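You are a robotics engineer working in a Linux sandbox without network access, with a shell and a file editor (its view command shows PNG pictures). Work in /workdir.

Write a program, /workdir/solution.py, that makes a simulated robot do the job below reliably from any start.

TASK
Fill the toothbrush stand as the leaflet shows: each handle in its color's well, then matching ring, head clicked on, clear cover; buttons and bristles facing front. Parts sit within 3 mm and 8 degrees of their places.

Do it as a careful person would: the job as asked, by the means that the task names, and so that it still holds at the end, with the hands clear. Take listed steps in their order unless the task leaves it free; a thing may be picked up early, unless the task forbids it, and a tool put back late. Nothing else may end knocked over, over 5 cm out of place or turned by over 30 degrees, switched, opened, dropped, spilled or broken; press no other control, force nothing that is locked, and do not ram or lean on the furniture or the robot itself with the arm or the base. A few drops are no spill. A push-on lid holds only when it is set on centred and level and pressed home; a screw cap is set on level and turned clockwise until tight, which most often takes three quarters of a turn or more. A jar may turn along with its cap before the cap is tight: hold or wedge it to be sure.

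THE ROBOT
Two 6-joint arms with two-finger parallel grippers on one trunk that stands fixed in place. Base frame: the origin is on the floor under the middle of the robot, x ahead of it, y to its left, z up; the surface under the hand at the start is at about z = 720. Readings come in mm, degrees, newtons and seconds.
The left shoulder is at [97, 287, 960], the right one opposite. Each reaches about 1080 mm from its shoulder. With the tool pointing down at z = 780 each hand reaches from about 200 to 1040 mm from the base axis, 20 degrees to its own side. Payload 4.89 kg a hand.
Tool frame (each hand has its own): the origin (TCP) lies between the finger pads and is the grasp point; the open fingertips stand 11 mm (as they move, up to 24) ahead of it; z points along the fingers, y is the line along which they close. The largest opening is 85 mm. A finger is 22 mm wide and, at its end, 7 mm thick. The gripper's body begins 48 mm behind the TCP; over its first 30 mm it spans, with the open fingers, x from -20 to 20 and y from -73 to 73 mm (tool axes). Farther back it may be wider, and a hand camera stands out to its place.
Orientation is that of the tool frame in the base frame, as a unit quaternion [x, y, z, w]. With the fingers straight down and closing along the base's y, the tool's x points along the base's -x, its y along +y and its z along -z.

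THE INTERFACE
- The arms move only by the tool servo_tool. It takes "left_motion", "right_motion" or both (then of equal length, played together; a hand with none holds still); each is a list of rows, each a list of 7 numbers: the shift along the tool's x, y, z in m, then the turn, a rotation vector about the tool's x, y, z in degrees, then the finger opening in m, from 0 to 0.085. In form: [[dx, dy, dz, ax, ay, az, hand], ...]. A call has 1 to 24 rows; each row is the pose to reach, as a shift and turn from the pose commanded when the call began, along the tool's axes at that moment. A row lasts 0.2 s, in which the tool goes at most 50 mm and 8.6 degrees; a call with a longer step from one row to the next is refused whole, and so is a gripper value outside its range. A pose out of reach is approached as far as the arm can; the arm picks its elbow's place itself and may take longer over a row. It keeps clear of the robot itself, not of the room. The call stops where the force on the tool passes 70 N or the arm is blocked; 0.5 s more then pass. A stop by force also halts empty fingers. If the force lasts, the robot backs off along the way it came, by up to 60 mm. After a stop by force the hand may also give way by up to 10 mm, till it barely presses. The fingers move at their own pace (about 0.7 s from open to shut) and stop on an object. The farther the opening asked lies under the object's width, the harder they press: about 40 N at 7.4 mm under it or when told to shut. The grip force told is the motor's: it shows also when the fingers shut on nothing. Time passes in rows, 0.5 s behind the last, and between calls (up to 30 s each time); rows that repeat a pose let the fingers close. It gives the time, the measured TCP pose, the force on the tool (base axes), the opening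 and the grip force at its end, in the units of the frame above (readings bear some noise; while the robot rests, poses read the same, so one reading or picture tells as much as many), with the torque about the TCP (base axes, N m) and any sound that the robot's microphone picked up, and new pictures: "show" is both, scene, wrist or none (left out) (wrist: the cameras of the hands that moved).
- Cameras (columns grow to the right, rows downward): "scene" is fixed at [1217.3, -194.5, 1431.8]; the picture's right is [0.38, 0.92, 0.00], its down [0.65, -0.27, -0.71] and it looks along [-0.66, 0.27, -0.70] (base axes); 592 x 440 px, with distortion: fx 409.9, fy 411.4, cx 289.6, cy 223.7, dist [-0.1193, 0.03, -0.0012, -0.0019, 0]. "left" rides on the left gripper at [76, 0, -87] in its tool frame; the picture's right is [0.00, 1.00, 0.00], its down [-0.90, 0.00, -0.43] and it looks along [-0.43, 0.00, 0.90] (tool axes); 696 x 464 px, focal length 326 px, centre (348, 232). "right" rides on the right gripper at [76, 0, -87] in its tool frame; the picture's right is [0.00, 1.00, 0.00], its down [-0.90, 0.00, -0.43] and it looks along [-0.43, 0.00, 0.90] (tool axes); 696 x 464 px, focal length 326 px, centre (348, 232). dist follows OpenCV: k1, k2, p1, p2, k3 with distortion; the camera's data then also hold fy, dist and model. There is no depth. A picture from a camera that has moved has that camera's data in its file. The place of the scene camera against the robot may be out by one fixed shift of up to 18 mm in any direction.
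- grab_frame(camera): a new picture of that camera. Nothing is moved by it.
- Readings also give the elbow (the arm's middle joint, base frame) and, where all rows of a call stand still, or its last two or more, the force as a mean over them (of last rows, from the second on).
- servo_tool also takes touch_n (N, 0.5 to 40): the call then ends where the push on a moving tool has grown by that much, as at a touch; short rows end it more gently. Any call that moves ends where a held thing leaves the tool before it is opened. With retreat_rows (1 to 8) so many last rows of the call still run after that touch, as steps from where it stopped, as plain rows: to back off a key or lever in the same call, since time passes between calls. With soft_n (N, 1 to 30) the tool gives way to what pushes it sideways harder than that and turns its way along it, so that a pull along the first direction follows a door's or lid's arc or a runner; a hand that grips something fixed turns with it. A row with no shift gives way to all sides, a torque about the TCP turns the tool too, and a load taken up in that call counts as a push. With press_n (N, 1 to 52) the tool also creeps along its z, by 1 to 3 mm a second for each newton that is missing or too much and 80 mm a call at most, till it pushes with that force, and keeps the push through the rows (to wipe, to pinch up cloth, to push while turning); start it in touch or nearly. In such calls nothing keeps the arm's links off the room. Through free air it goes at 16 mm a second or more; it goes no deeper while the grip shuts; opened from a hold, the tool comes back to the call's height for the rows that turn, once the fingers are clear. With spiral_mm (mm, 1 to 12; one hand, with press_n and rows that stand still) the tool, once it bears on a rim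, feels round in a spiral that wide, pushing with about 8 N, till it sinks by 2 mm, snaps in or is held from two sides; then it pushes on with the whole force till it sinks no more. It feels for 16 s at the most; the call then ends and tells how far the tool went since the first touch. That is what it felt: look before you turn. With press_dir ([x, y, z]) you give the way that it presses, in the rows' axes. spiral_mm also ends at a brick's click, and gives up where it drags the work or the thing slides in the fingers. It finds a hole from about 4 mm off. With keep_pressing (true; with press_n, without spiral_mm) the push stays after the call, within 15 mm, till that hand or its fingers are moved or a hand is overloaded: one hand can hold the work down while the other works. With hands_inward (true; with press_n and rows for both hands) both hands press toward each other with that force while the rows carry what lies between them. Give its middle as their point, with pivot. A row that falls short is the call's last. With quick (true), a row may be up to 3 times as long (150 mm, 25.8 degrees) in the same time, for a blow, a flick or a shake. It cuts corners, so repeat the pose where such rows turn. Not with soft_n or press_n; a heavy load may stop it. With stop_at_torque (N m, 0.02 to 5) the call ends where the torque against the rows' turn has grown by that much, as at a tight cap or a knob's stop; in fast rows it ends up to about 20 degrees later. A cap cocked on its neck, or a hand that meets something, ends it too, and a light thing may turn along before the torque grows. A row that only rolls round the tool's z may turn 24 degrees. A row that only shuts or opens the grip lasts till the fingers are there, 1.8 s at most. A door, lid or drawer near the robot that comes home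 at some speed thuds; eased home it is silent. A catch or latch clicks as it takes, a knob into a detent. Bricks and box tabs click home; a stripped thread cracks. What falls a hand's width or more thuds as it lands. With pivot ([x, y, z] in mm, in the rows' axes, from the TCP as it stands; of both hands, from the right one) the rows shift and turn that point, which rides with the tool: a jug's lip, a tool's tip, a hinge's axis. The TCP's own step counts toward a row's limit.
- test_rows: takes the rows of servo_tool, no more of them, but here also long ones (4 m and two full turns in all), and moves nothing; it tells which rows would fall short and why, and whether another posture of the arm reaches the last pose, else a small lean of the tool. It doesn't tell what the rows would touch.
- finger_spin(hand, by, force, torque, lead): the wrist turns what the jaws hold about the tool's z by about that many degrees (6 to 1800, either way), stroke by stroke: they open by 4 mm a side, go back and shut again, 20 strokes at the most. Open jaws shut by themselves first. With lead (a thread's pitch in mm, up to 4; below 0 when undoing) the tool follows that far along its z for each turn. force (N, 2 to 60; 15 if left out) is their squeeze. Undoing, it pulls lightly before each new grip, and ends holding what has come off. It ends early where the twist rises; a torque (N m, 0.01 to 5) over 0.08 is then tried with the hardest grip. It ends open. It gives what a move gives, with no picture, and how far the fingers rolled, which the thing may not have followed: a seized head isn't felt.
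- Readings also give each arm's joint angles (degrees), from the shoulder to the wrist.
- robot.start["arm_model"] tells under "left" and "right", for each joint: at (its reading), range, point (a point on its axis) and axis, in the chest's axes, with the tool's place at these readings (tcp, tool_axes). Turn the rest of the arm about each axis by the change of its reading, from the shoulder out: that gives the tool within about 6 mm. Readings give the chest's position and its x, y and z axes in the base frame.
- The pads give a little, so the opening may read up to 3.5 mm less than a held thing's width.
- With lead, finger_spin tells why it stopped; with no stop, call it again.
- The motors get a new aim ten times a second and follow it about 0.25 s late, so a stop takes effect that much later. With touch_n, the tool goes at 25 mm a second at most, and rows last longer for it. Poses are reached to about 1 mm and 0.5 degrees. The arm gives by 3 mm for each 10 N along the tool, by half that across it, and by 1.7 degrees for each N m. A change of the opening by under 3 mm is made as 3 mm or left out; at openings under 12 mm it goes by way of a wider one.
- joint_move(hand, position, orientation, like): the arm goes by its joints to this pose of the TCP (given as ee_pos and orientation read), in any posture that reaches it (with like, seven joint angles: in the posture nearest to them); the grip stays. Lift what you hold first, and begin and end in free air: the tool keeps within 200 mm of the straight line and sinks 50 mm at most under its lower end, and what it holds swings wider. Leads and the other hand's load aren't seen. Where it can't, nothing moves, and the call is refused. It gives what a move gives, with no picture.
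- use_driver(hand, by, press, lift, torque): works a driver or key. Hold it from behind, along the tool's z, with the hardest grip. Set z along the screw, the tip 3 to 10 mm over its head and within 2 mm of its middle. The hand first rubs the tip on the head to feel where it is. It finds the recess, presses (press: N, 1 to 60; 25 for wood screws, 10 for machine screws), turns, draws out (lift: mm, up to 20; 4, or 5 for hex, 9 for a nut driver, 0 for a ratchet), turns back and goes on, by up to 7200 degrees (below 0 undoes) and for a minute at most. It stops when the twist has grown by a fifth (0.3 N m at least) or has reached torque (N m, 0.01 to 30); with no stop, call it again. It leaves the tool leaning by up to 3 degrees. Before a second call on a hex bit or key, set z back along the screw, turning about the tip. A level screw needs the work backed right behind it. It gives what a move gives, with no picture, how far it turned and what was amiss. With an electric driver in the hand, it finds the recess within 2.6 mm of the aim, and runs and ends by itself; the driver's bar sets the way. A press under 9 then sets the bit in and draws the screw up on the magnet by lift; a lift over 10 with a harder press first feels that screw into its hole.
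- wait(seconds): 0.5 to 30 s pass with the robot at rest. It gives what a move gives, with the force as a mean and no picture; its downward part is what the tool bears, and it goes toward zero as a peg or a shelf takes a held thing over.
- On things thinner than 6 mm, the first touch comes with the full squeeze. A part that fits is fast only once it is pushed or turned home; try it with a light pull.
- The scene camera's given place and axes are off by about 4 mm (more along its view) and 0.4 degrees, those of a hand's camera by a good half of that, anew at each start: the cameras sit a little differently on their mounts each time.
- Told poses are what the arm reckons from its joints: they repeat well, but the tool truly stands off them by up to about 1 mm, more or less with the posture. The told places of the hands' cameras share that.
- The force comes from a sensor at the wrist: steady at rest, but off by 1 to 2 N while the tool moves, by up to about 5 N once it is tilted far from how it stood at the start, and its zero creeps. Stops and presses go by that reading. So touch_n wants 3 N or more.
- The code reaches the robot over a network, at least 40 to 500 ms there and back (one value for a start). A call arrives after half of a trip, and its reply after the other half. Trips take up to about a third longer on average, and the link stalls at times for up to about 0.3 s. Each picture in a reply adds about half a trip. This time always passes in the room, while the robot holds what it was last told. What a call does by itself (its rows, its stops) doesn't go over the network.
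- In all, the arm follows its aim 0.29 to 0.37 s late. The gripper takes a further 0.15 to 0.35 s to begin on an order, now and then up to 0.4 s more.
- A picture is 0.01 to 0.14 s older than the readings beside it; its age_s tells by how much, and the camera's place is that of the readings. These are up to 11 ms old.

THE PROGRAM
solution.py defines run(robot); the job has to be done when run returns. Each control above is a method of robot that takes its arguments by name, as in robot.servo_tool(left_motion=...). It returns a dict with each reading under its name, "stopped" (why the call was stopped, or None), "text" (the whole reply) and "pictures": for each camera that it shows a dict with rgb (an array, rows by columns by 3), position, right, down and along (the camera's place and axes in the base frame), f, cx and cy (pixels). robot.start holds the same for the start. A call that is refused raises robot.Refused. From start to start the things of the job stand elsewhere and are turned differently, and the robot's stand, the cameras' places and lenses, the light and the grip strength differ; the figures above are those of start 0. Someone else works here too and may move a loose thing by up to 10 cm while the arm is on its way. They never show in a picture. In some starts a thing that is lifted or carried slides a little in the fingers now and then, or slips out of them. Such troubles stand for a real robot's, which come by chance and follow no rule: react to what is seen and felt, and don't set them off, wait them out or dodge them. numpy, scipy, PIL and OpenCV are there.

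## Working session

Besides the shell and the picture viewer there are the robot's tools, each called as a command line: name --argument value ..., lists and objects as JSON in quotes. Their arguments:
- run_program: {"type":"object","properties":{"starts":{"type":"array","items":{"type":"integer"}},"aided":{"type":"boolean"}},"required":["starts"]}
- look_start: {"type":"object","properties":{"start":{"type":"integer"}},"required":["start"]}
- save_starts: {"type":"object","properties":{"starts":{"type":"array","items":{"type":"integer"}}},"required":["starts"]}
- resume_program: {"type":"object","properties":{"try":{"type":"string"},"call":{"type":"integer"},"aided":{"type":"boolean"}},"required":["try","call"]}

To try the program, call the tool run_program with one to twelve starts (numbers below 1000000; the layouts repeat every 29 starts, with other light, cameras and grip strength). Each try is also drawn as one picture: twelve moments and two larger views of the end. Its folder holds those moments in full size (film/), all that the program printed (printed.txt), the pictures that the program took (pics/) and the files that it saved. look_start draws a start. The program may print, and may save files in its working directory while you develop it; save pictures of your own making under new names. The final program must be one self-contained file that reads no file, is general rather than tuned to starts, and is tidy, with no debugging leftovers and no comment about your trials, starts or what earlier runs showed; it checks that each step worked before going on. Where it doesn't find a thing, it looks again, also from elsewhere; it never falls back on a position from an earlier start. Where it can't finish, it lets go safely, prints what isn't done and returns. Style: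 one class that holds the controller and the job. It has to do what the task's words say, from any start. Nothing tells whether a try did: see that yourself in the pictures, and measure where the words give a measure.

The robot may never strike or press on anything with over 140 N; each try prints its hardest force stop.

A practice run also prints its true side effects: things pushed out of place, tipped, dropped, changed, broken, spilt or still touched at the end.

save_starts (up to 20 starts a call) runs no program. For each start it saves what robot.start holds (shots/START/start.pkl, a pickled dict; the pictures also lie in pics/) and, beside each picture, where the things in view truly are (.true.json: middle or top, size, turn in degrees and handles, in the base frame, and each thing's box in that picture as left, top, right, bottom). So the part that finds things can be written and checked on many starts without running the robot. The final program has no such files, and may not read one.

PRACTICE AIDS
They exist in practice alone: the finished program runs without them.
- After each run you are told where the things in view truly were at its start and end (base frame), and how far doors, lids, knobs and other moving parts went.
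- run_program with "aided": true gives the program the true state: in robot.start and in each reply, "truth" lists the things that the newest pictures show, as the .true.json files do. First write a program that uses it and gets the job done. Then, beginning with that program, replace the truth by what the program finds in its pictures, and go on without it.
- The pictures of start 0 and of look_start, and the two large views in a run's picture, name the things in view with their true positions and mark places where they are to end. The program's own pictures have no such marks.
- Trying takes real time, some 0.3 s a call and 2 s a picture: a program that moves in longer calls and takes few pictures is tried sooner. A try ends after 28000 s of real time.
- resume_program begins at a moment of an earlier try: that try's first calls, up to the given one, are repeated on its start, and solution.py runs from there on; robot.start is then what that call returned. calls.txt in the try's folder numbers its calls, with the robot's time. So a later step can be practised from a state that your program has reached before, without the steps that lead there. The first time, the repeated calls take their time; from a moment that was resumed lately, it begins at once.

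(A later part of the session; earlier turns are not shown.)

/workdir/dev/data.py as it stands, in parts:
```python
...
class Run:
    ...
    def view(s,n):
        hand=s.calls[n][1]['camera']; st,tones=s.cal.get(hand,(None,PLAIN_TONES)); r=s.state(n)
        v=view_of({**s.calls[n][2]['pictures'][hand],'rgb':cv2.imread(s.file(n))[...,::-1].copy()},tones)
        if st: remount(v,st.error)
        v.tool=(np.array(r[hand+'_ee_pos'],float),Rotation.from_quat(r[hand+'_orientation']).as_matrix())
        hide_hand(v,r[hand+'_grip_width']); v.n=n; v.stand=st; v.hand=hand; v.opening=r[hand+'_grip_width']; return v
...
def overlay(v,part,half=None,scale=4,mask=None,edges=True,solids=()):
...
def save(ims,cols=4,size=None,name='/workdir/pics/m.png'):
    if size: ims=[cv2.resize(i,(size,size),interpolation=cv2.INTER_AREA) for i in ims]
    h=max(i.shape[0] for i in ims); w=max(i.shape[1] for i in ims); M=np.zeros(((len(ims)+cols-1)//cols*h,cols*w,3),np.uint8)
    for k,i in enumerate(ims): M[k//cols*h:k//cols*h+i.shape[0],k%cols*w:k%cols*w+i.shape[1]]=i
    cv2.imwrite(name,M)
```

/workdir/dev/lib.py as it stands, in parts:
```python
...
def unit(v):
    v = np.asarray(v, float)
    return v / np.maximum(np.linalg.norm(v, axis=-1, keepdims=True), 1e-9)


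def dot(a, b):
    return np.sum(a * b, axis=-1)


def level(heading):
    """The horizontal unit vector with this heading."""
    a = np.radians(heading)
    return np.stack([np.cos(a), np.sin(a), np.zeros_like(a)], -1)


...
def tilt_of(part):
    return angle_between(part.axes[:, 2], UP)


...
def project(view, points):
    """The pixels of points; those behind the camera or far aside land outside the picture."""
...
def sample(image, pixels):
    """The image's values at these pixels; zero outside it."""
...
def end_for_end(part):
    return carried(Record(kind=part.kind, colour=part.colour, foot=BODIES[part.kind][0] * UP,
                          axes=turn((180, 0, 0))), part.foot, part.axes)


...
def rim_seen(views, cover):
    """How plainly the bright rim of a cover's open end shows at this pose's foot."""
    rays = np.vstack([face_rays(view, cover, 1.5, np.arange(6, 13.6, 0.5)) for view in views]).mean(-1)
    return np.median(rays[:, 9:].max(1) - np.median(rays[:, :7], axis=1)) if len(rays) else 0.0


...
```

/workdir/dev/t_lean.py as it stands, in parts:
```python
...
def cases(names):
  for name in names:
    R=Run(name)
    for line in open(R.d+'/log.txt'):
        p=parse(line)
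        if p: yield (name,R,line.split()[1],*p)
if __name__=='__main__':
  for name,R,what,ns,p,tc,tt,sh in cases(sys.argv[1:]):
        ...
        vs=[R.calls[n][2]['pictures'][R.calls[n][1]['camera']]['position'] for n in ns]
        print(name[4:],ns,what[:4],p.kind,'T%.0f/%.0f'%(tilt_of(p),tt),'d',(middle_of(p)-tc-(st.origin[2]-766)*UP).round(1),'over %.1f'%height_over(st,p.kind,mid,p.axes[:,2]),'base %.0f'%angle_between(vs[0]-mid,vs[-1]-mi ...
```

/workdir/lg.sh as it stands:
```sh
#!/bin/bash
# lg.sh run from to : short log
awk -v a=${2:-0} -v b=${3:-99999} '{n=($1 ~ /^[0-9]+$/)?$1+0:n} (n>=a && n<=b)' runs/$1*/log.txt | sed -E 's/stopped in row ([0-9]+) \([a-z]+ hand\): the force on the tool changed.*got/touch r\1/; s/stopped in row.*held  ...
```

```bash
cd /workdir && W=170 ./lg.sh 018_start11 816 935 | head -40; echo;  W=170 ./lg.sh 018_start18 814 990 | head -50
```

```text
 820 best_fit (< cover 937,130.6,731.5 y178.8 T89.9@-89> 0.73) y-179 T90 d[ 0. 4.6 -1.5] [1, -2, 0, -2, 4, -3]
 820 plan_for <plan right c92 pos[19.46 5.21 68.24] tilt45 cam-165 to yellow>
 825 fit_part (< cover 936.6,131.5,731.5 y178.8 T89.9@-89> 0.52) y-179 T90 d[-0.4 5.5 -1.5]
 837 held_fit (< cover 760.9,13.9,993.4 y0.2 T1.0@139> 0.71) y71 T179 d[ -0.1 1.9 -11.6]
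 837 fit_part (<yellow handle 760.9,12.4,805.4 y-0.6 T0.3@72> 0.00) y-1 T0 d[-0.1 -0.6 -3.6]
 837 aim  y71 T179 d[ 0.2 0.4 -5.8]
 867 lower  h=69.7 F[-0.3 -1.5 0.9] grip 25.7 16.7
 870 held_fit (< cover 761.1,12.7,1000.0 y0.1 T0.5@39> 0.72) y71 T179 d[ -0.9 1.7 -12. ]
 870 fit_part (<yellow handle 761.1,12.5,805.4 y-0.6 T0.3@72> 0.00) y0 T0 d[ 0.1 -0.5 -3.6]
 870 aim  y71 T179 d[ -0.9 1.6 -12.2]
 900 lower  h=69.8 F[-0.1 -2.1 0.9] grip 25.7 16.9
 903 held_fit (< cover 760.9,12.6,999.3 y-0 T0.2@99> 0.71) y71 T180 d[ -0.1 2.6 -11.7]
 903 fit_part (<yellow handle 761.1,12.5,805.4 y-0.6 T0.3@72> 0.00) y0 T0 d[ 0.1 -0.5 -3.6]
 903 aim  y71 T180 d[ 0.2 2.4 -12. ]
 933 lower  h=69.8 F[ 0.2 -2.2 0. ] grip 25.7 16.6
 934 put False

 818 best_fit (< cover 904.7,121.6,745.4 y-0.1 T71.2@90> 0.87) y128 T72 d[-0.3 -1.4 -0.6] [15, 4, 15, 4, -1, 5]
 818 plan_for <plan right c105 pos[18.83 0.03 19.78] tilt112 cam0 to < cover 864.6,-128,744.3 y90.2 T90.0@-90>>
 821 fit_part (< cover 904.2,123.4,745.4 y-0.1 T71.2@90> 0.74) y128 T72 d[-0.8 0.4 -0.6]
 833 held_fit (< cover 864.3,-131.1,775.4 y-111.3 T89.8@-90> 0.93) y2 T91 d[-0.7 -2.1 -7.6]
 833 aim  y2 T91 d[-0.1 0.2 -0.7]
 839 lower  h=-4.5 F[0.9 0.3 0.3] grip 26.8 19.0
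 846 best_fit (< cover 863.5,-125.4,744.5 y18.4 T89.7@90> 0.85) y0 T90 d[-0.5 -0.4 -0.5] [2, 0, 2, 0, 2, -0]
 846 plan_for <plan right c131 pos[18.64 -0.03 22.68] tilt60 cam-0 to yellow>
 849 fit_part (< cover 863.1,-127.2,744.5 y18.4 T89.7@90> 0.80) y0 T90 d[-0.9 -2.2 -0.5]
 858 held_fit (< cover 762.1,12.5,1001.3 y-0.1 T0.1@42> 0.95) y72 T179 d[ 0.1 0.5 -1.7]
 858 fit_part (<yellow handle 761.2,11.8,806.4 y-0.2 T0.2@97> 0.00) y0 T0 d[ 0.2 -1.2 -2.6]
 858 aim  y72 T179 d[ 0.1 0.5 -2.8]
 888 lower  h=79.4 F[ 0. -1.9 0. ] grip 26.8 18.9
 891 held_fit (< cover 760.3,11.3,1000.6 y0.2 T0.2@17> 0.84) y72 T180 d[-0.7 0.3 -1.4]
 891 fit_part (<yellow handle 761.1,12,806.4 y-0.2 T0.2@97> 0.00) y0 T0 d[ 0.1 -1. -2.6]
 891 aim  y72 T180 d[-0.3 0.3 -2.1]
 921 lower  h=79.9 F[-0.3 -1.7 -0.6] grip 26.8 18.8
 924 held_fit (< cover 761.9,11.3,1000.1 y-0.2 T0.3@80> 0.92) y72 T180 d[-0.1 0.3 -0.9]
 924 fit_part (<yellow handle 761.2,12.1,806.4 y-0.2 T0.2@97> 0.00) y0 T0 d[ 0.2 -0.9 -2.6]
 924 aim  y72 T180 d[-0.1 0.3 -0.8]
 954 lower  h=79.6 F[-0.5 -1.6 -0.6] grip 26.8 18.8
 955 put False
 958 held_fit (< cover 728.2,-138.2,781.2 y-95.5 T89.9@-95> 0.95) y176 T90 d[ 0.2 0.8 -0.8]
 958 aim  y176 T90 d[ 0.4 0.7 -0.8]
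 961 lower  h=0.1 F[-0.1 -0.2 -1.1] grip 26.8 18.8
 963 set_aside True
 967 best_fit (< cover 730.2,-140.7,744.3 y-95.2 T90.1@85> 0.88) y175 T90 d[ 0.2 -0.7 -0.7] [36, 2, 35, 2, 3, 3]
 967 plan_for <plan right c134 pos[20.76 7.6 24.68] tilt60 cam-160 trueFalse to yellow>
 970 fit_part (< cover 729.1,-142.2,744.3 y-95.2 T90.1@85> 0.91) y175 T90 d[-0.9 -2.2 -0.7]
 981 held_fit (< cover 759.6,13.2,1001.5 y-14.5 T0.6@-58> 0.80) y98 T1 d[-0.4 2.2 -0.5]
 981 fit_part (<yellow handle 761.1,12.7,806.4 y-0.2 T0.2@97> 0.65) y0 T0 d[ 0.1 -0.3 -2.6]
 981 aim  y98 T1 d[-0.3 1.3 -2.3]
 987 lower  h=0.1 F[-0.2 -1.5 -1. ] grip 25.6 18.6
```

```bash
cd /workdir/dev && cat > t_show.py <<'EOF'
from t_lean import *
want=[a.split(':') for a in sys.argv[1:]]; ims=[]
for name in dict.fromkeys(w[0] for w in want):
  for _,R,what,ns,p,tc,tt,sh in cases([name]):
    if what=='best_fit' and [name,str(ns[-1])] in want:
        for n in ns[-2:]: ims.append(overlay(R.view(n),p,edges=None,half=75,scale=2))
save(ims,4)
EOF
grep -E 'best_fit.*< head' ../runs/018_start11/log.txt | sed -n 4p | cut -c1-170; python t_show.py 018_start11:820 018_start18:846 018_start18:818 018_start20:651 018_start18:649 018_start18:627
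```

```text
 544     best_fit ((v542 v544)) -> (< head 677.7,-88.1,736.7 y96.9 T91.5@-83> 0.88) TRUE [678.0, -88.0, 738.0] y-15.0 T92 d[-0.3 -0.1 -1.3]  [0.7s]
```

View /workdir/pics/m.png

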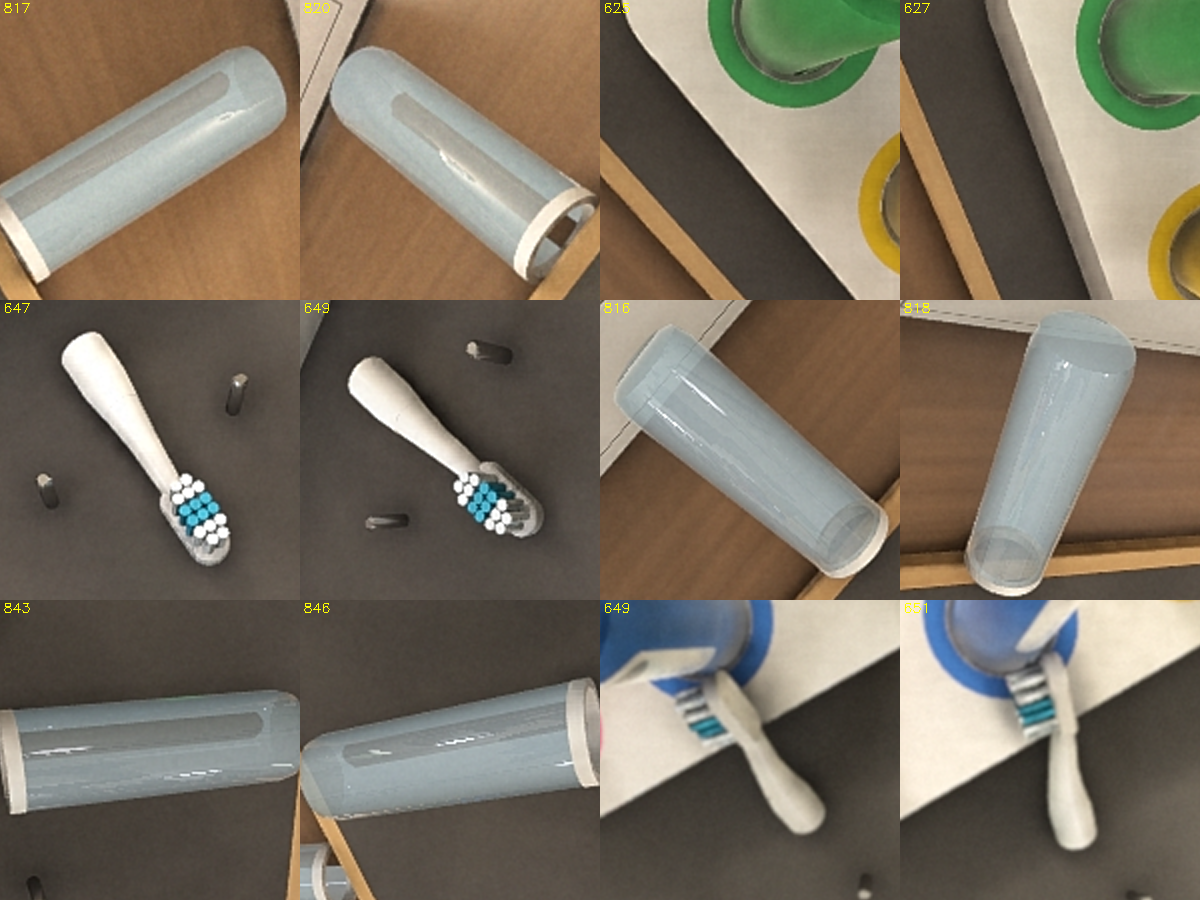

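```bash
cd /workdir/dev && cat > t_band.py <<'EOF'
from t_lean import *
import lib
def band_seen(views, cover):
    outward=level(np.arange(0,360,10.0))@cover.axes.T
    points=cover.foot+13.25*outward[:,None]+np.arange(-11,14.1,0.5)[:,None]*cover.axes[:,2]
    ridges=[]
    for view in views:
        pixels=project(view,points[dot(unit(view.position-points[:,22]),outward)>0.25])
        if not len(pixels): continue
        white=(sample(view.rgb,pixels)/view.grey).min(-1)[sample(view.free,pixels).min(1)>0.99]
        ridges+=list((white[:,11:-11]/(np.maximum(white[:,:-22],white[:,22:])+0.1)).max(1))
    return np.median(ridges) if ridges else 1.0
if __name__=='__main__':
  C=[]
  for name,R,what,ns,p,tc,tt,sh in cases(sys.argv[1:]):
    if p.kind=='cover' and what=='best_fit' and p.foot[2]<830:
        vs=[R.view(n) for n in ns]
        for v in vs: v.grey=R.cal[v.hand][1][0]
        q=end_for_end(p)
        print(name[4:].replace('start',''),ns[-1],'T%.0f/%.0f'%(tilt_of(p),tt),'%.2f %.2f'%(band_seen(vs,p),band_seen(vs,q)),'(%.0f %.0f)'%(rim_seen(vs,p),rim_seen(vs,q)),end=' | ')
EOF
python t_band.py 018_start11 018_start18 018_start20 018_start21 017_start5 017_start14 017_start25 016_start10 | fold -w 200
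```

```text
11 693 T0/0 1.17 1.01 (34 2) | 11 723 T0/0 1.34 1.01 (54 3) | 11 761 T90/90 1.30 1.02 (3 1) | 11 788 T90/90 1.35 0.97 (18 -5) | 11 820 T90/90 1.16 1.33 (-1 -1) | 11 948 T180/180 1.45 1.13 (97 32) | 11
 974 T90/90 1.31 0.98 (6 0) | 11 1006 T0/0 1.52 1.00 (69 -3) | 18 716 T86/86 1.42 1.01 (23 10) | 18 751 T0/0 1.64 1.01 (66 -1) | 18 789 T0/0 1.13 1.01 (60 -1) | 18 818 T71/72 1.44 0.97 (15 7) | 18 846
 T90/90 1.13 1.48 (3 8) | 18 967 T90/90 1.48 0.96 (35 3) | 18 997 T90/90 1.50 0.98 (16 11) | 20 713 T0/0 1.40 0.98 (61 -1) | 20 743 T57/57 1.07 0.98 (15 -2) | 20 785 T104/104 1.16 0.99 (-0 -2) | 20 79
2 T104/104 1.18 1.01 (56 -1) | 20 819 T90/90 1.30 0.99 (28 10) | 20 850 T0/0 1.58 1.00 (60 -1) | 20 884 T90/90 1.19 0.98 (-2 -1) | 20 901 T90/90 1.34 0.98 (30 8) | 21 622 T0/0 1.34 1.00 (70 -1) | 21 6
52 T0/0 1.47 0.99 (78 -4) | 21 688 T0/0 1.55 1.02 (82 -2) | 21 719 T0/0 1.56 1.07 (82 -4) | 21 750 T90/90 1.16 0.96 (3 -5) | 5 607 T0/0 1.33 1.02 (49 -1) | 5 635 T74/74 1.40 0.99 (27 6) | 5 664 T90/90
 1.46 0.97 (44 6) | 5 694 T0/0 1.33 1.06 (61 -2) | 5 701 T0/0 1.39 1.00 (64 -2) | 5 727 T0/0 1.56 1.01 (71 -1) | 14 489 T68/68 1.38 1.01 (23 -0) | 14 521 T64/64 1.33 0.98 (23 2) | 14 565 T0/0 1.30 1.0
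1 (67 -2) | 14 600 T0/0 1.35 1.01 (67 1) | 25 471 T0/0 1.54 1.04 (43 2) | 25 497 T0/0 1.35 1.00 (41 4) | 25 529 T90/90 1.54 0.98 (19 6) | 25 557 T90/90 1.44 1.23 (21 4) | 25 588 T90/90 1.41 0.98 (16 -
0) | 25 614 T90/90 1.53 0.98 (29 14) | 10 611 T0/0 1.59 1.01 (66 -5) | 10 641 T90/90 1.28 0.99 (12 -2) | 10 668 T90/90 1.44 0.96 (44 -1) | 10 712 T90/90 1.32 1.05 (15 2) | 10 720 T90/90 1.41 1.02 (28 
3) | 10 748 T90/90 1.54 1.00 (36 1) | 10 756 T90/90 1.46 0.98 (47 10) | 10 788 T90/90 1.30 0.98 (1 0) | 
```

```bash
cd /workdir && ls && wc -l src/*.py && cat src/00_head.py src/10_geom.py src/20_views.py
```

```text
__pycache__
build.sh
crop.py
dev
lg.sh
mk.sh
ml.sh
mont.py
pics
runs
shots
solution.py
src
start0
tab.py
   90 src/00_head.py
  240 src/10_geom.py
  214 src/20_views.py
  155 src/30_parts.py
  201 src/35_fit.py
   75 src/40_grips.py
  665 src/50_class.py
 1640 total
"""Fills the toothbrush stand: handles, name rings, brush heads and clear covers.

Lengths are in mm and angles in degrees. Every part is a body of revolution, given by the
middle of its foot, its axis (from foot to top) and, where it has one, its front.
"""
from itertools import product
from types import SimpleNamespace as Record

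import cv2
import numpy as np
from scipy import ndimage
from scipy.spatial.transform import Rotation

UP = np.array([0.0, 0.0, 1.0])

# The robot: link lengths, and the least and greatest value of each joint that is used.
UPPER_ARM, FOREARM, WRIST_OFFSET, WRIST_LINK, TOOL_LENGTH = 425.0, 392.2, 133.7, 100.0, 242.0
INWARD = {"right": 1.0, "left": -1.0}
JOINT_LOW = np.array([-110.0, -60.0, 14.0, -60.0, 18.0, -168.0])
JOINT_HIGH = np.array([110.0, 105.0, 156.0, 88.0, 162.0, 168.0])
CAMERA_PLACE = np.array([76.0, 0.0, -87.0])
MOUNTING_SLACK = (3, 3, 3, 0.3, 0.3, 0.3)

# The stand and its board. Heights count from the stand's top, places from its middle.
ROUGH_TABLE = 720.0
MAT, TABLE, WELL_FLOOR = -34.0, -46.0, -28.0
COLOURS = ("pink", "blue", "yellow", "green")
WELL_X = dict(zip(COLOURS, (-93.0, -31.0, 31.0, 93.0)))
BAND_RADIUS = 22.3
BOARD_MIDDLE, BOARD_HALF = np.array([0.0, -65.0]), np.array([320.0, 135.0])
CUPS = [(x, 5.0) for x in (-275.0, -200.0, 200.0, 275.0)]
PEGS = [(x, -80.0) for x in (-240.0, -170.0, 170.0, 240.0)]
PINS = [(x, -100.0) for x in (-90.0, -30.0, 30.0, 90.0)]
LEAFLET_WIDTH, LEAFLET_LENGTH, LEAFLET_LEAN = 420.0, 305.0, 30.0

# The parts as stacks of cylinders: from and to which height, and the radius.
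SHAPES = {"handle": [(0, 115, 13.5), (115, 123, 5.5), (123, 141, 2.0)],
          "ring": [(0, 8, 10.25)],
          "head": [(0, 26, 6.85), (26, 50, 4.5), (50, 72, 7.5)],
          "cover": [(0, 86, 13.25)]}
# The length and radius of what shows each part's look, and the step of the search for it.
BODIES = {"handle": (115.0, 13.5), "ring": (8.0, 10.25), "head": (72.0, 5.5), "cover": (86.0, 13.25)}
VOXEL, LEAST_MATCH, FAIR = 6.0, 0.2, 0.3

# The outlines: convex pieces as circles (height, radius, shift toward the front), and a head's
# paddle and bristles as ovals (back, front, half width, lower end, upper end).
PROFILES = {"handle": [[(0, 13.5, 0), (115, 13.5, 0)]],
            "ring": [[(0, 10.25, 0), (6.3, 10.25, 0), (8, 9.3, 0)]],
            "head": [[(0, 6.7, 0), (13, 6.85, 0), (25.5, 5.0, 0)], [(25.5, 5.0, 0), (49, 3.0, -3.3)]],
            "cover": [[(1, 13.25, 0), (82, 13.25, 0), (85, 12.4, 0)]]}
BRUSH = [(-6.7, -2.7, 5.6, 46.5, 72.0), (-2.7, 7.7, 4.5, 50.0, 69.5)]
PANEL_EDGE, MEAN_BORE = 31.0, 5.96

# The colours' directions in the plane of log(red/green) and log(yellow/blue).
HUES = {"pink": -5.0, "blue": -127.0, "yellow": 88.0, "green": 174.0}
PLAIN_TONES = ((90, 90, 90), (255, 255, 255))

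# Pictures of the whole table: where the camera is, what it looks at and which way it faces.
SURVEY = [((-380, -20, 420), (-230, -20), 0), ((-190, -360, 420), (-170, -150), 90),
          ((190, -360, 420), (170, -150), 90), ((360, -60, 420), (230, -20), 180),
          ((170, 200, 420), (170, 60), -90), ((0, -30, 420), (0, 20), 0),
          ((-190, 230, 420), (-170, 60), -90)]
TRAVEL_GAP = 22.0

# How each kind of part is handled, in the order of the leaflet.
#   seat: height of its foot over the well's floor      entry: height over the seat where it meets its place
#   snags: heights over the seat at which it may get stuck
#   drop: height over the seat from which it may slide home by itself
#   width, squeeze: its width and the opening asked     lift: height of the way to and from it
#   spots, depths, shifts: where along it the pads grip, how far they reach past it and sit aside
#   askew: for a part with a front, the cost of pads turned by these angles from its sides
#   eye: height looked at    sights: angles from the front and from the vertical of its close pictures
NAMED, FRONTED = ("handle", "ring"), ("handle", "head")
KINDS = {
    "handle": Record(seat=0.0, entry=28.0, snags=(), drop=22.0, width=27.0, squeeze=15.0, lift=75.0,
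                     spots=(91, 101, 80), depths=(14, 7, 3), shifts=(0, -7, 7), askew={0: 0, 45: 9, 60: 150},
                     eye=80.0, sights=((-35, 48), (35, 48))),
    "ring": Record(seat=115.0, entry=26.0, snags=(7,), drop=13.0, width=20.5, squeeze=15.0, lift=55.0,
                   spots=(4,), depths=(2.5, 0), shifts=(0, -7.5, 7.5), askew=None,
                   eye=4.0, sights=((-45, 22), (45, 52))),
    "head": Record(seat=123.0, entry=18.0, snags=(6, 12), drop=16.0, width=13.7, squeeze=0.0, lift=85.0,
                   spots=(12, 16), depths=(6, 2), shifts=(0, -6, 6), askew={0: 10, 22.5: 0, 45: 60, 90: 35},
                   eye=50.0, sights=((-40, 22), (40, 35))),
    "cover": Record(seat=115.0, entry=80.0, snags=(8,), drop=5.0, width=26.5, squeeze=23.5, lift=60.0,
                    spots=(58, 70, 40, 20), depths=(15, 7, 3), shifts=(0, -7, 7), askew=None,
                    eye=43.0, sights=((-45, 40), (45, 40)))}
WRONG_TURN_COST, REST_COST, MISHAP_COST, CHANGE_OF_HAND_COST = 300.0, 90.0, 40.0, 30.0
# A head's shank has eight sides; pads on those that lie this far askew set it true.
SHANK_FLAT = 22.5
CLOSE_ENOUGH, UPRIGHT_ENOUGH, TRUE_ENOUGH, TURN_ALLOWED = 3.5, 4.5, 3.0, 8.0

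# ---------------------------------------------------------------- geometry

def unit(v):
    v = np.asarray(v, float)
    return v / np.maximum(np.linalg.norm(v, axis=-1, keepdims=True), 1e-9)


def dot(a, b):
    return np.sum(a * b, axis=-1)


def level(heading):
    """The horizontal unit vector with this heading."""
    a = np.radians(heading)
    return np.stack([np.cos(a), np.sin(a), np.zeros_like(a)], -1)


def heading_of(v):
    return np.degrees(np.arctan2(v[..., 1], v[..., 0]))


def wrap(angle):
    return (angle + 180.0) % 360.0 - 180.0


def angle_between(a, b):
    return np.degrees(np.arccos(np.clip(dot(unit(a), unit(b)), -1, 1)))


def turn(vector):
    """The rotation matrix of a rotation vector."""
    return Rotation.from_rotvec(vector, degrees=True).as_matrix()


def turn_between(start, end):
    """The rotation vector from one orientation to another, in the axes of the first."""
    return Rotation.from_matrix(start.T @ end).as_rotvec(degrees=True)


def frame_of(axis, front=None):
    """Axes whose z is this axis and whose x lies toward front."""
    if front is None:
        front = np.array([1.0, 0.0, 0.0]) if abs(axis[2]) > 0.7 else UP
    side = unit(np.cross(axis, front))
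    return np.stack([np.cross(side, axis), side, axis], -1)


def pointing(heading, tilt=0.0):
    """The tool pointing down, leant toward a heading, with its camera on the trailing side."""
    ahead, t = level(heading), np.radians(tilt)
    return frame_of(np.sin(t) * ahead - np.cos(t) * UP, -np.cos(t) * ahead - np.sin(t) * UP)


def carried(part, position, axes):
    """The part, given in a frame with this position and these axes, as seen from outside it."""
    return Record(kind=part.kind, colour=part.colour, foot=position + axes @ part.foot,
                  axes=axes @ part.axes)


def tilt_of(part):
    return angle_between(part.axes[:, 2], UP)


def rod(start, axis, length, radius):
    return Record(middle=start + axis * length / 2, axes=frame_of(axis),
                  half=np.array([radius, radius, length / 2]), round=True)


def box(middle, axes, half):
    return Record(middle=np.asarray(middle, float), axes=axes, half=np.asarray(half, float),
                  round=False)


def distance_to(solid, points):
    local = np.abs((points - solid.middle) @ solid.axes)
    if solid.round:
        local = np.stack([np.hypot(local[..., 0], local[..., 1]), local[..., 2]], -1)
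    over = local - solid.half[-local.shape[-1]:]
    return np.linalg.norm(np.maximum(over, 0), axis=-1) + np.minimum(over.max(-1), 0)


def least_gap(centres, radii, solids, enough):
    """For each set of balls, how far it stays from the solids, up to what is enough."""
    gaps = np.full(len(centres), float(enough))
    low = (centres - radii[:, None]).min(1) - enough
    high = (centres + radii[:, None]).max(1) + enough
    for solid in solids:
        extent = np.abs(solid.axes) @ solid.half
        near = ((low < solid.middle + extent) & (high > solid.middle - extent)).all(1)
        if near.any():
            gaps[near] = np.minimum(gaps[near], (distance_to(solid, centres[near]) - radii).min(1))
    return gaps


# ---------------------------------------------------------------- the robot's shape

def arm_chain(base, inward, joints):
    """Elbow, the three wrist points and the tool's pose for rows of joint values.

    The values: the arm's heading, shoulder, elbow, the wrist's rise, its swing and its roll.
    """
    _, shoulder, bend, rise, swing, roll = np.radians(joints).T[..., None]
    ahead, left = level(joints[:, 0]), level(joints[:, 0] + 90)
    elbow = base + UPPER_ARM * (np.sin(shoulder) * ahead + np.cos(shoulder) * UP)
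    first = elbow + FOREARM * (np.sin(shoulder + bend) * ahead + np.cos(shoulder + bend) * UP)
    second = first + inward * WRIST_OFFSET * left
    link = np.cos(rise) * ahead + np.sin(rise) * UP
    third = second + WRIST_LINK * link
    z = np.cos(swing) * left + np.sin(swing) * np.cross(left, link)
    x = -np.cos(roll) * link + np.sin(roll) * np.cross(z, link)
    return Record(elbow=elbow, first=first, second=second, third=third, left=left, link=link,
                  position=third + TOOL_LENGTH * z, axes=np.stack([x, np.cross(z, x), z], -1))


def arm_joints(base, inward, positions, axes):
    """Joint values for rows of tool poses; they are out of range where a pose is out of reach."""
    x, z = axes[..., 0], axes[..., 2]
    third = positions - TOOL_LENGTH * z - base
    with np.errstate(invalid="ignore"):
        out = np.hypot(third[:, 0], third[:, 1])
        heading = heading_of(third) - inward * np.degrees(np.arcsin(WRIST_OFFSET / out))
        ahead, left = level(heading), level(heading + 90)
        link = unit(np.cross(z, left))
        first = third - WRIST_LINK * link
        far, high = dot(first, ahead), first[:, 2]
        bend = np.arccos(np.minimum((far ** 2 + high ** 2 - UPPER_ARM ** 2 - FOREARM ** 2)
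                                    / (2 * UPPER_ARM * FOREARM), 1))
    shoulder = np.arctan2(far, high) - np.arctan2(FOREARM * np.sin(bend),
                                                  UPPER_ARM + FOREARM * np.cos(bend))
    rise = np.arctan2(link[:, 2], dot(link, ahead))
    swing = np.arccos(np.clip(dot(z, left), -1, 1))
    roll = np.arctan2(dot(x, np.cross(z, link)), -dot(x, link))
    return np.column_stack([heading, np.degrees([shoulder, bend, rise, swing, roll]).T])


def joints_for(hand, position, axes):
    return arm_joints(hand.base, hand.inward, position[None], axes[None])[0]


def fingertip(opening):
    """How far the fingertips stand ahead of the TCP."""
    return np.sqrt(57.1 ** 2 - (opening / 2 - 4.9) ** 2) - 32.0


def hand_balls(opening, held=None):
    """The hand and what it holds as balls in the tool frame: x, y, z, radius, safety margin."""
    tip, pad = fingertip(opening), opening / 2
    swing = np.radians(41.2) - np.arcsin((pad - 4.9) / 57.1)
    knuckle = (30.6 + 31.5 * np.cos(swing) + 3.8 * np.sin(swing),
               -83.5 + 31.5 * np.sin(swing) - 3.8 * np.cos(swing))
    links = [((pad + 1, tip - 1), (pad + 6, tip - 1), 2, (-10, -3.5, 3.5, 10), 1, 0.5),
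             ((pad + 3.5, tip - 3.5), (pad + 3.5, tip - 34), 6, (-7.5, 0, 7.5), 3.5, 0.5),
             ((pad + 7, tip - 9), (pad + 7, tip - 36), 4, (-3, 3), 4.5, 0.5),
             ((pad + 9, tip - 44), (pad + 16, tip - 49), 2, (-7, 7), 7, 1.5),
             ((pad + 24.5, tip - 50), knuckle, 6, (-10.5, 0, 10.5), 6.5, 1.5),
             ((pad + 7.8, tip - 52), (12.7, -77), 3, (-13, 13), 6, 1.5),
             ((8, -65), (28, -80), 3, (0,), 14, 1.5),
             ((45, -80), (45, -80), 1, (0,), 13, 3),
             ((24, -112), (24, -112), 1, (-12, 12), 13, 4)]
    balls = [(x, side * y, z, radius, margin)
             for start, end, count, across, radius, margin in links
             for y, z in np.linspace(start, end, count) for x in across for side in (-1, 1)]
    balls += [(0, 0, z, 41, 4) for z in (-135, -170, -205)]
    balls += [(82, 0, -104, 23, 4), (50, 0, -116, 12, 4), (24, 0, -112, 14, 4),
              (-42, 0, -100, 25, 4)]
    for low, high, radius in SHAPES[held.kind] if held else ():
        balls += [(*held.foot + along * held.axes[:, 2], radius, 1)
                  for along in np.linspace(low + min(radius, 4), high - 4, int(high - low) // 9 + 1)]
    return np.array(balls, float)


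def arm_balls(chain, inward):
    """Centres and radii (with their margin) of balls along the forearm and the wrist."""
    z, inner = chain.axes[..., 2], inward * chain.left
    centres = [chain.elbow + t * (chain.first - chain.elbow) for t in np.linspace(0, 0.85, 7)]
    centres += [chain.first + s * inner for s in (-25, 25, 75)]
    centres += [chain.second + s * chain.link for s in (-25, 15, 55)]
    centres += [chain.third + s * z for s in (-25, 10)]
    return np.stack(centres, 1), np.array([75, 66, 60, 58, 58, 58, 58] + [57] * 8, float)


def arm_solids(hand, position, axes):
    """A whole arm with its tool at this pose, generously, as solids."""
    chain = arm_chain(hand.base, hand.inward, joints_for(hand, position, axes)[None])
    spine = np.vstack([hand.base, chain.elbow, chain.first, chain.second, chain.third, chain.position])
    return [rod(a - 60 * unit(b - a), unit(b - a), np.linalg.norm(b - a) + 120, radius)
            for a, b, radius in zip(spine, spine[1:], (210, 85, 70, 70, 110))]


def in_range(joints, slack=0.0):
    return ((joints > JOINT_LOW - slack) & (joints < JOINT_HIGH + slack)).all(-1)


def clearance(hand, joints, balls, solids, enough):
    """For rows of joint values, the gap that hand and arm keep; minus infinity out of range."""
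    gaps = np.full(len(joints), -np.inf)
    usable = in_range(joints)
    if usable.any():
        chain = arm_chain(hand.base, hand.inward, joints[usable])
        centres = chain.position[:, None] + balls[:, :3] @ chain.axes.transpose(0, 2, 1)
        arm, thickness = arm_balls(chain, hand.inward)
        camera = chain.position + chain.axes @ (82, 0, -104)
        own = np.linalg.norm(arm[:, :10] - camera[:, None], axis=-1) - thickness[:10] - 30
        gaps[usable] = np.minimum.reduce([
            least_gap(centres, balls[:, 3] + balls[:, 4], solids, enough),
            least_gap(arm, thickness, solids, enough), np.where(own.min(1) > 0, enough, -1)])
    return gaps


def joint_path(hand, corners):
    """Joint values along straight legs, so close that the tool goes half a row between them."""
    path = [corners[0][None]]
    for start, end in zip(corners, corners[1:]):
        chain = arm_chain(hand.base, hand.inward, np.linspace(start, end, 13))
        shift = np.linalg.norm(np.diff(chain.position, axis=0), axis=1).max()
        spin = max(np.linalg.norm(turn_between(a, b)) for a, b in zip(chain.axes, chain.axes[1:]))
        count = int(12 * max(shift / 18, spin / 3.5)) + 1
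        path.append(np.linspace(start, end, count + 1)[1:])
    return np.vstack(path)


# ---------------------------------------------------------------- the things' shapes

def solids_of(*parts):
    return [rod(part.foot + low * part.axes[:, 2], part.axes[:, 2], high - low, radius)
            for part in parts for low, high, radius in SHAPES[part.kind]]


def board_solids(stand):
    """The table, the board, the stand, and the board's cups, pegs and pins."""
    def place(x, y, z):
        return stand.origin + stand.axes @ (x, y, z)

    return ([box(place(0, 0, TABLE - 50), stand.axes, (900, 900, 50)),
             box(place(*BOARD_MIDDLE, MAT - 20), stand.axes, (*BOARD_HALF, 20)),
             box(place(0, 0, -30), stand.axes, (134, 34, 30))]
            + [rod(place(x, y, MAT - 10), UP, 26, 19.5) for x, y in CUPS]
            + [rod(place(x, y, MAT), UP, 12, 10.5) for x, y in PEGS]
            + [rod(place(x, y, MAT), UP, 18, 2) for x, y in PINS])


# ---------------------------------------------------------------- pictures

def view_of(picture, tones=PLAIN_TONES):
    """A picture with its camera and its tints."""
    rgb = np.asarray(picture["rgb"], np.float32)
    axes = np.column_stack([picture[name] for name in ("right", "down", "along")])
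    view = Record(rgb=rgb, told_position=np.array(picture["position"], float),
                  told_axes=Rotation.from_matrix(axes).as_matrix(),
                  focal=np.array([picture["f"], picture.get("fy", picture["f"])], float),
                  centre=np.array([picture["cx"], picture["cy"]]) - 0.5,
                  dist=picture.get("dist"), free=np.ones(rgb.shape[:2], np.float32))
    remount(view, np.zeros(6))
    balance(view, tones)
    return view


def remount(view, error):
    """Corrects the camera's place by a shift and a turn in its own axes."""
    view.position = view.told_position + view.told_axes @ error[:3]
    view.axes = view.told_axes @ turn(error[3:])


def balance(view, tones):
    """Works out tints and brightness so that the mat's grey and burnt-out white are neutral."""
    grey, white = np.float32(tones)
    smooth = cv2.GaussianBlur(np.minimum(view.rgb / grey, min(white / grey)), (0, 0), 0.8)
    red, green, blue = np.moveaxis(np.log(smooth + 0.04), -1, 0)
    view.tint = np.stack([red - green, (red + green) / 2 - blue], -1)
    view.light = smooth.mean(-1)
    view.masks = {}


def project(view, points):
    """The pixels of points; those behind the camera or far aside land outside the picture."""
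    local = (points - view.position) @ view.axes
    flat = np.clip(local[..., :2] / np.maximum(local[..., 2:], 1e-6), -30, 30)
    if view.dist is not None:
        k1, k2, p1, p2, _ = view.dist
        x, y, r = flat[..., :1], flat[..., 1:], np.minimum(dot(flat, flat), 1.5)[..., None]
        flat = flat * (1 + k1 * r + k2 * r * r + 2 * p1 * y + 2 * p2 * x) + r * np.array([p2, p1])
    return view.centre + view.focal * flat


def hide_hand(view, opening):
    """Marks the pixels that the hand's own fingers cover."""
    balls = hand_balls(opening)
    rest = [(25, y, -68, 9, 0) for y in (-12, 0, 12)]
    rest += [(6, side * (opening / 2 + 12), z, 6, 0) for side in (-1, 1) for z in (-2, -12, -22)]
    balls = np.vstack([balls[balls[:, 2] > -90], rest])
    centres = view.tool[0] + balls[:, :3] @ view.tool[1].T
    sizes = view.focal[0] * (balls[:, 3] + 2) / ((centres - view.position) @ view.axes[:, 2])
    for pixel, size in zip(project(view, centres), sizes):
        if 0 < size < 150:
            cv2.circle(view.free, (int(pixel[0]), int(pixel[1])), int(size), 0, -1)


def sample(image, pixels):
    """The image's values at these pixels; zero outside it."""
    flat = pixels.reshape(-1, 2).astype(np.float32)
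    padded = np.resize(flat, (len(flat) // 1024 + 1, 1024, 2))
    values = cv2.remap(image, padded, None, cv2.INTER_LINEAR)
    return values.reshape(-1, *image.shape[2:])[:len(flat)].reshape(
        pixels.shape[:-1] + image.shape[2:])


def ramp(values, low, high):
    return np.clip((values - low) / (high - low), 0, 1)


def mask_of(view, look):
    """From 0 to 1, how much each pixel has the look of a colour or a material."""
    if look not in view.masks:
        red, yellow = view.tint[..., 0], view.tint[..., 1]
        strength = np.hypot(red, yellow)
        view.masks[look] = np.float32({
            "pink": lambda: ramp(red - 1.2 * np.maximum(yellow, 0), 0.08, 0.22),
            "blue": lambda: ramp(np.minimum(-yellow, red - 2 * yellow), 0.28, 0.42),
            "yellow": lambda: ramp(yellow - 1.5 * abs(red), 0.22, 0.42),
            "green": lambda: ramp(-red - abs(yellow), 0.08, 0.22),
            "teal": lambda: ramp(np.minimum(-red, -4 * yellow), 0.2, 0.45),
            "paint": lambda: ramp(strength, 0.04, 0.12),
            "paper": lambda: ramp(strength, 0.2, 0.12) * ramp(view.light, 0.75, 1.0),
            "head": lambda: ramp(red + yellow, 0.2, 0.1) * ramp(strength, 0.3, 0.2)
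            * ramp(view.light, 1.1, 1.45),
            "brush": lambda: np.maximum(mask_of(view, "head"), mask_of(view, "teal")),
            "cover": lambda: ramp(-red - yellow, 0.07, 0.17) * ramp(strength, 0.55, 0.4)
            * ramp(abs(red - yellow), 0.25, 0.15) * ramp(view.light, 0.55, 0.8)}[look]())
    return view.masks[look]


def grid_of(frame, xs, ys, height):
    """Points of a level grid in a frame, with x along the first index."""
    local = np.stack(np.broadcast_arrays(xs[:, None], ys[None], height), -1)
    return frame.origin + local @ frame.axes.T


def peaks_of(score, count, apart):
    """The indices of the highest local maxima."""
    tops = np.argwhere((score == ndimage.maximum_filter(score, apart)) & (score > 0))
    return tops[np.argsort(-score[tuple(tops.T)])[:count]]


def edges_near(view, look, origin, axes, local, tangents, reach):
    """Where the view has the edges of a look, given as points and tangents in a frame.

    The look lies to the left of each tangent. An edge is a colour step at which the look ends.
    """
    pixels, ahead = (project(view, origin + p @ axes.T) for p in (local, local + 0.1 * tangents))
    normals = unit(ahead - pixels)[:, ::-1] * (-1, 1)
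    steps = np.arange(-reach - 2.0, reach + 2.1, 0.5)
    lines = pixels[:, None] + steps[:, None] * normals[:, None]
    colour, inside = sample(view.rgb, lines), sample(mask_of(view, look), lines)
    slope = np.linalg.norm(colour[:, 2:] - colour[:, :-2], axis=-1)
    drop = np.maximum(inside[:, :-8] - inside[:, 8:], 0)
    best = np.argmax(slope[:, 3:-3] * drop * np.exp(-(steps[4:-4] / reach) ** 2), axis=1)
    rows = np.arange(len(pixels))[:, None]
    around = best[:, None] + np.arange(7)
    weight = slope[rows, around] ** 2 + 1e-6
    offset = dot(weight, steps[1:-1][around]) / weight.sum(1)
    free = sample(view.free, lines[rows, best[:, None] + (0, 4, 8)]).min(1) > 0.99
    good = free & (drop[rows[:, 0], best] * ramp(slope[rows, around].max(1), 2, 12) > 0.25)
    return Record(view=view, local=local[good], pixels=(pixels + offset[:, None] * normals)[good],
                  normals=normals[good], expected=free.sum())


def fit_edges(pose_at, edges_at, slack, reaches):
    """Values that bring a model onto its edges, with the number and the share of edges met.

    pose_at gives the model's origin and axes for a row of values, edges_at its edges in each
    view. The slack tells how far from zero each value is likely to lie.
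    """
    def misses(shares):
        origin, axes = pose_at(shares[1:] * slack)
        return 0.4 * shares[0] + np.concatenate([
            dot(project(e.view, origin + e.local @ axes.T) - e.pixels, e.normals) for e in edges])

    shares, steps = np.zeros(len(slack) + 1), np.eye(len(slack) + 1)
    for reach in reaches:
        edges = edges_at(*pose_at(shares[1:] * slack), reach)
        for scale in (0.6, 0.3, 0.2):
            miss = misses(shares)
            slopes = np.array([misses(shares + 0.001 * step) - miss for step in steps]) / 0.001
            weighted = slopes / (1 + (miss / (scale * reach + 0.2)) ** 2)
            shares -= np.linalg.solve(weighted @ slopes.T + steps, weighted @ miss + shares)
    met = np.sum(abs(misses(shares)) < 1.2)
    return shares[1:] * slack, met, met / (sum(e.expected for e in edges) + 1)


# ---------------------------------------------------------------- the stand

def stand_at(values):
    return Record(origin=np.array(values[:3], float), axes=turn(values[3] * UP))


def spot_stand(views, least):
    """The stand's place from the plainest row of its four colour bands, or None."""
    floor = stand_at([0, 0, ROUGH_TABLE - TABLE, 0])
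    points = grid_of(floor, np.arange(200, 1200, 3.0), np.arange(-900, 900, 3.0), 0.0)
    radius = 3 * np.hypot(*np.mgrid[-11:12, -11:12])
    band, rest = (radius > 15.5) & (radius < 23), (radius < 11) | (abs(radius - 29) < 3)
    kernel = np.float32(band / band.sum() - rest / rest.sum())
    best, found = least, None
    for view in views:
        tint = cv2.GaussianBlur(sample(view.tint, project(view, points)), (0, 0), 0.7)
        scores = {colour: cv2.filter2D(np.float32(tint @ level(HUES[colour])[:2]), -1, kernel)
                  for colour in COLOURS}
        for first, last in product(peaks_of(scores["pink"], 12, 9), peaks_of(scores["green"], 12, 9)):
            if abs(3 * np.linalg.norm(last - first) - 186) < 14:
                wells = np.rint(np.linspace(first, last, 4)).astype(int)
                each = [scores[colour][i - 1:i + 2, j - 1:j + 2].max(initial=0)
                        for colour, (i, j) in zip(COLOURS, wells)]
                score = min(np.prod(each) ** 0.25, 3 * min(each))
                if score > best:
                    a, b = points[tuple(first)], points[tuple(last)]
                    best, found = score, stand_at([*(a + b) / 2, heading_of(b - a)])
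    return found


def fit_stand(views, stand, slack, mounting=None):
    """The stand moved onto its colour bands' edges, and the camera's mounting error; or None.

    The mounting error is fitted only if its slack is given.
    """
    outward = np.tile(level(np.arange(0, 360, 12.0)), (4, 1))
    local = BAND_RADIUS * outward + np.repeat(list(WELL_X.values()), 30)[:, None] * (1, 0, 0)

    def pose_at(values):
        for view in views if mounting else ():
            remount(view, values[4:])
        return stand.origin + values[:3], stand.axes @ turn(values[3] * UP)

    def edges_at(origin, axes, reach):
        return [edges_near(view, "paint", origin, axes, local, np.cross(UP, outward), reach)
                for view in views]

    values, met, share = fit_edges(pose_at, edges_at, np.array(slack + (mounting or ())), (8, 4, 2))
    origin, axes = pose_at(values)
    if met < 30 * len(views) or share < 0.35:
        return None
    return Record(origin=origin, axes=axes, error=values[4:])


def tones_of(views, stand):
    """The colours that the board's grey mat and the stand's white top have in these views."""
    mat = grid_of(stand, np.arange(-300, 301, 20.0), np.arange(-180, -50, 15.0), MAT)
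    top = grid_of(stand, np.arange(-62, 63, 62.0), np.arange(-24, 25, 6.0), 0.0)
    tones = []
    for points in (mat, top):
        seen = [(view, project(view, points)) for view in views]
        colours = [sample(view.rgb, pixels)[sample(view.free, pixels) > 0.99] for view, pixels in seen]
        tones.append(np.median(np.vstack(colours), axis=0) + 1)
    return np.array(tones)
```

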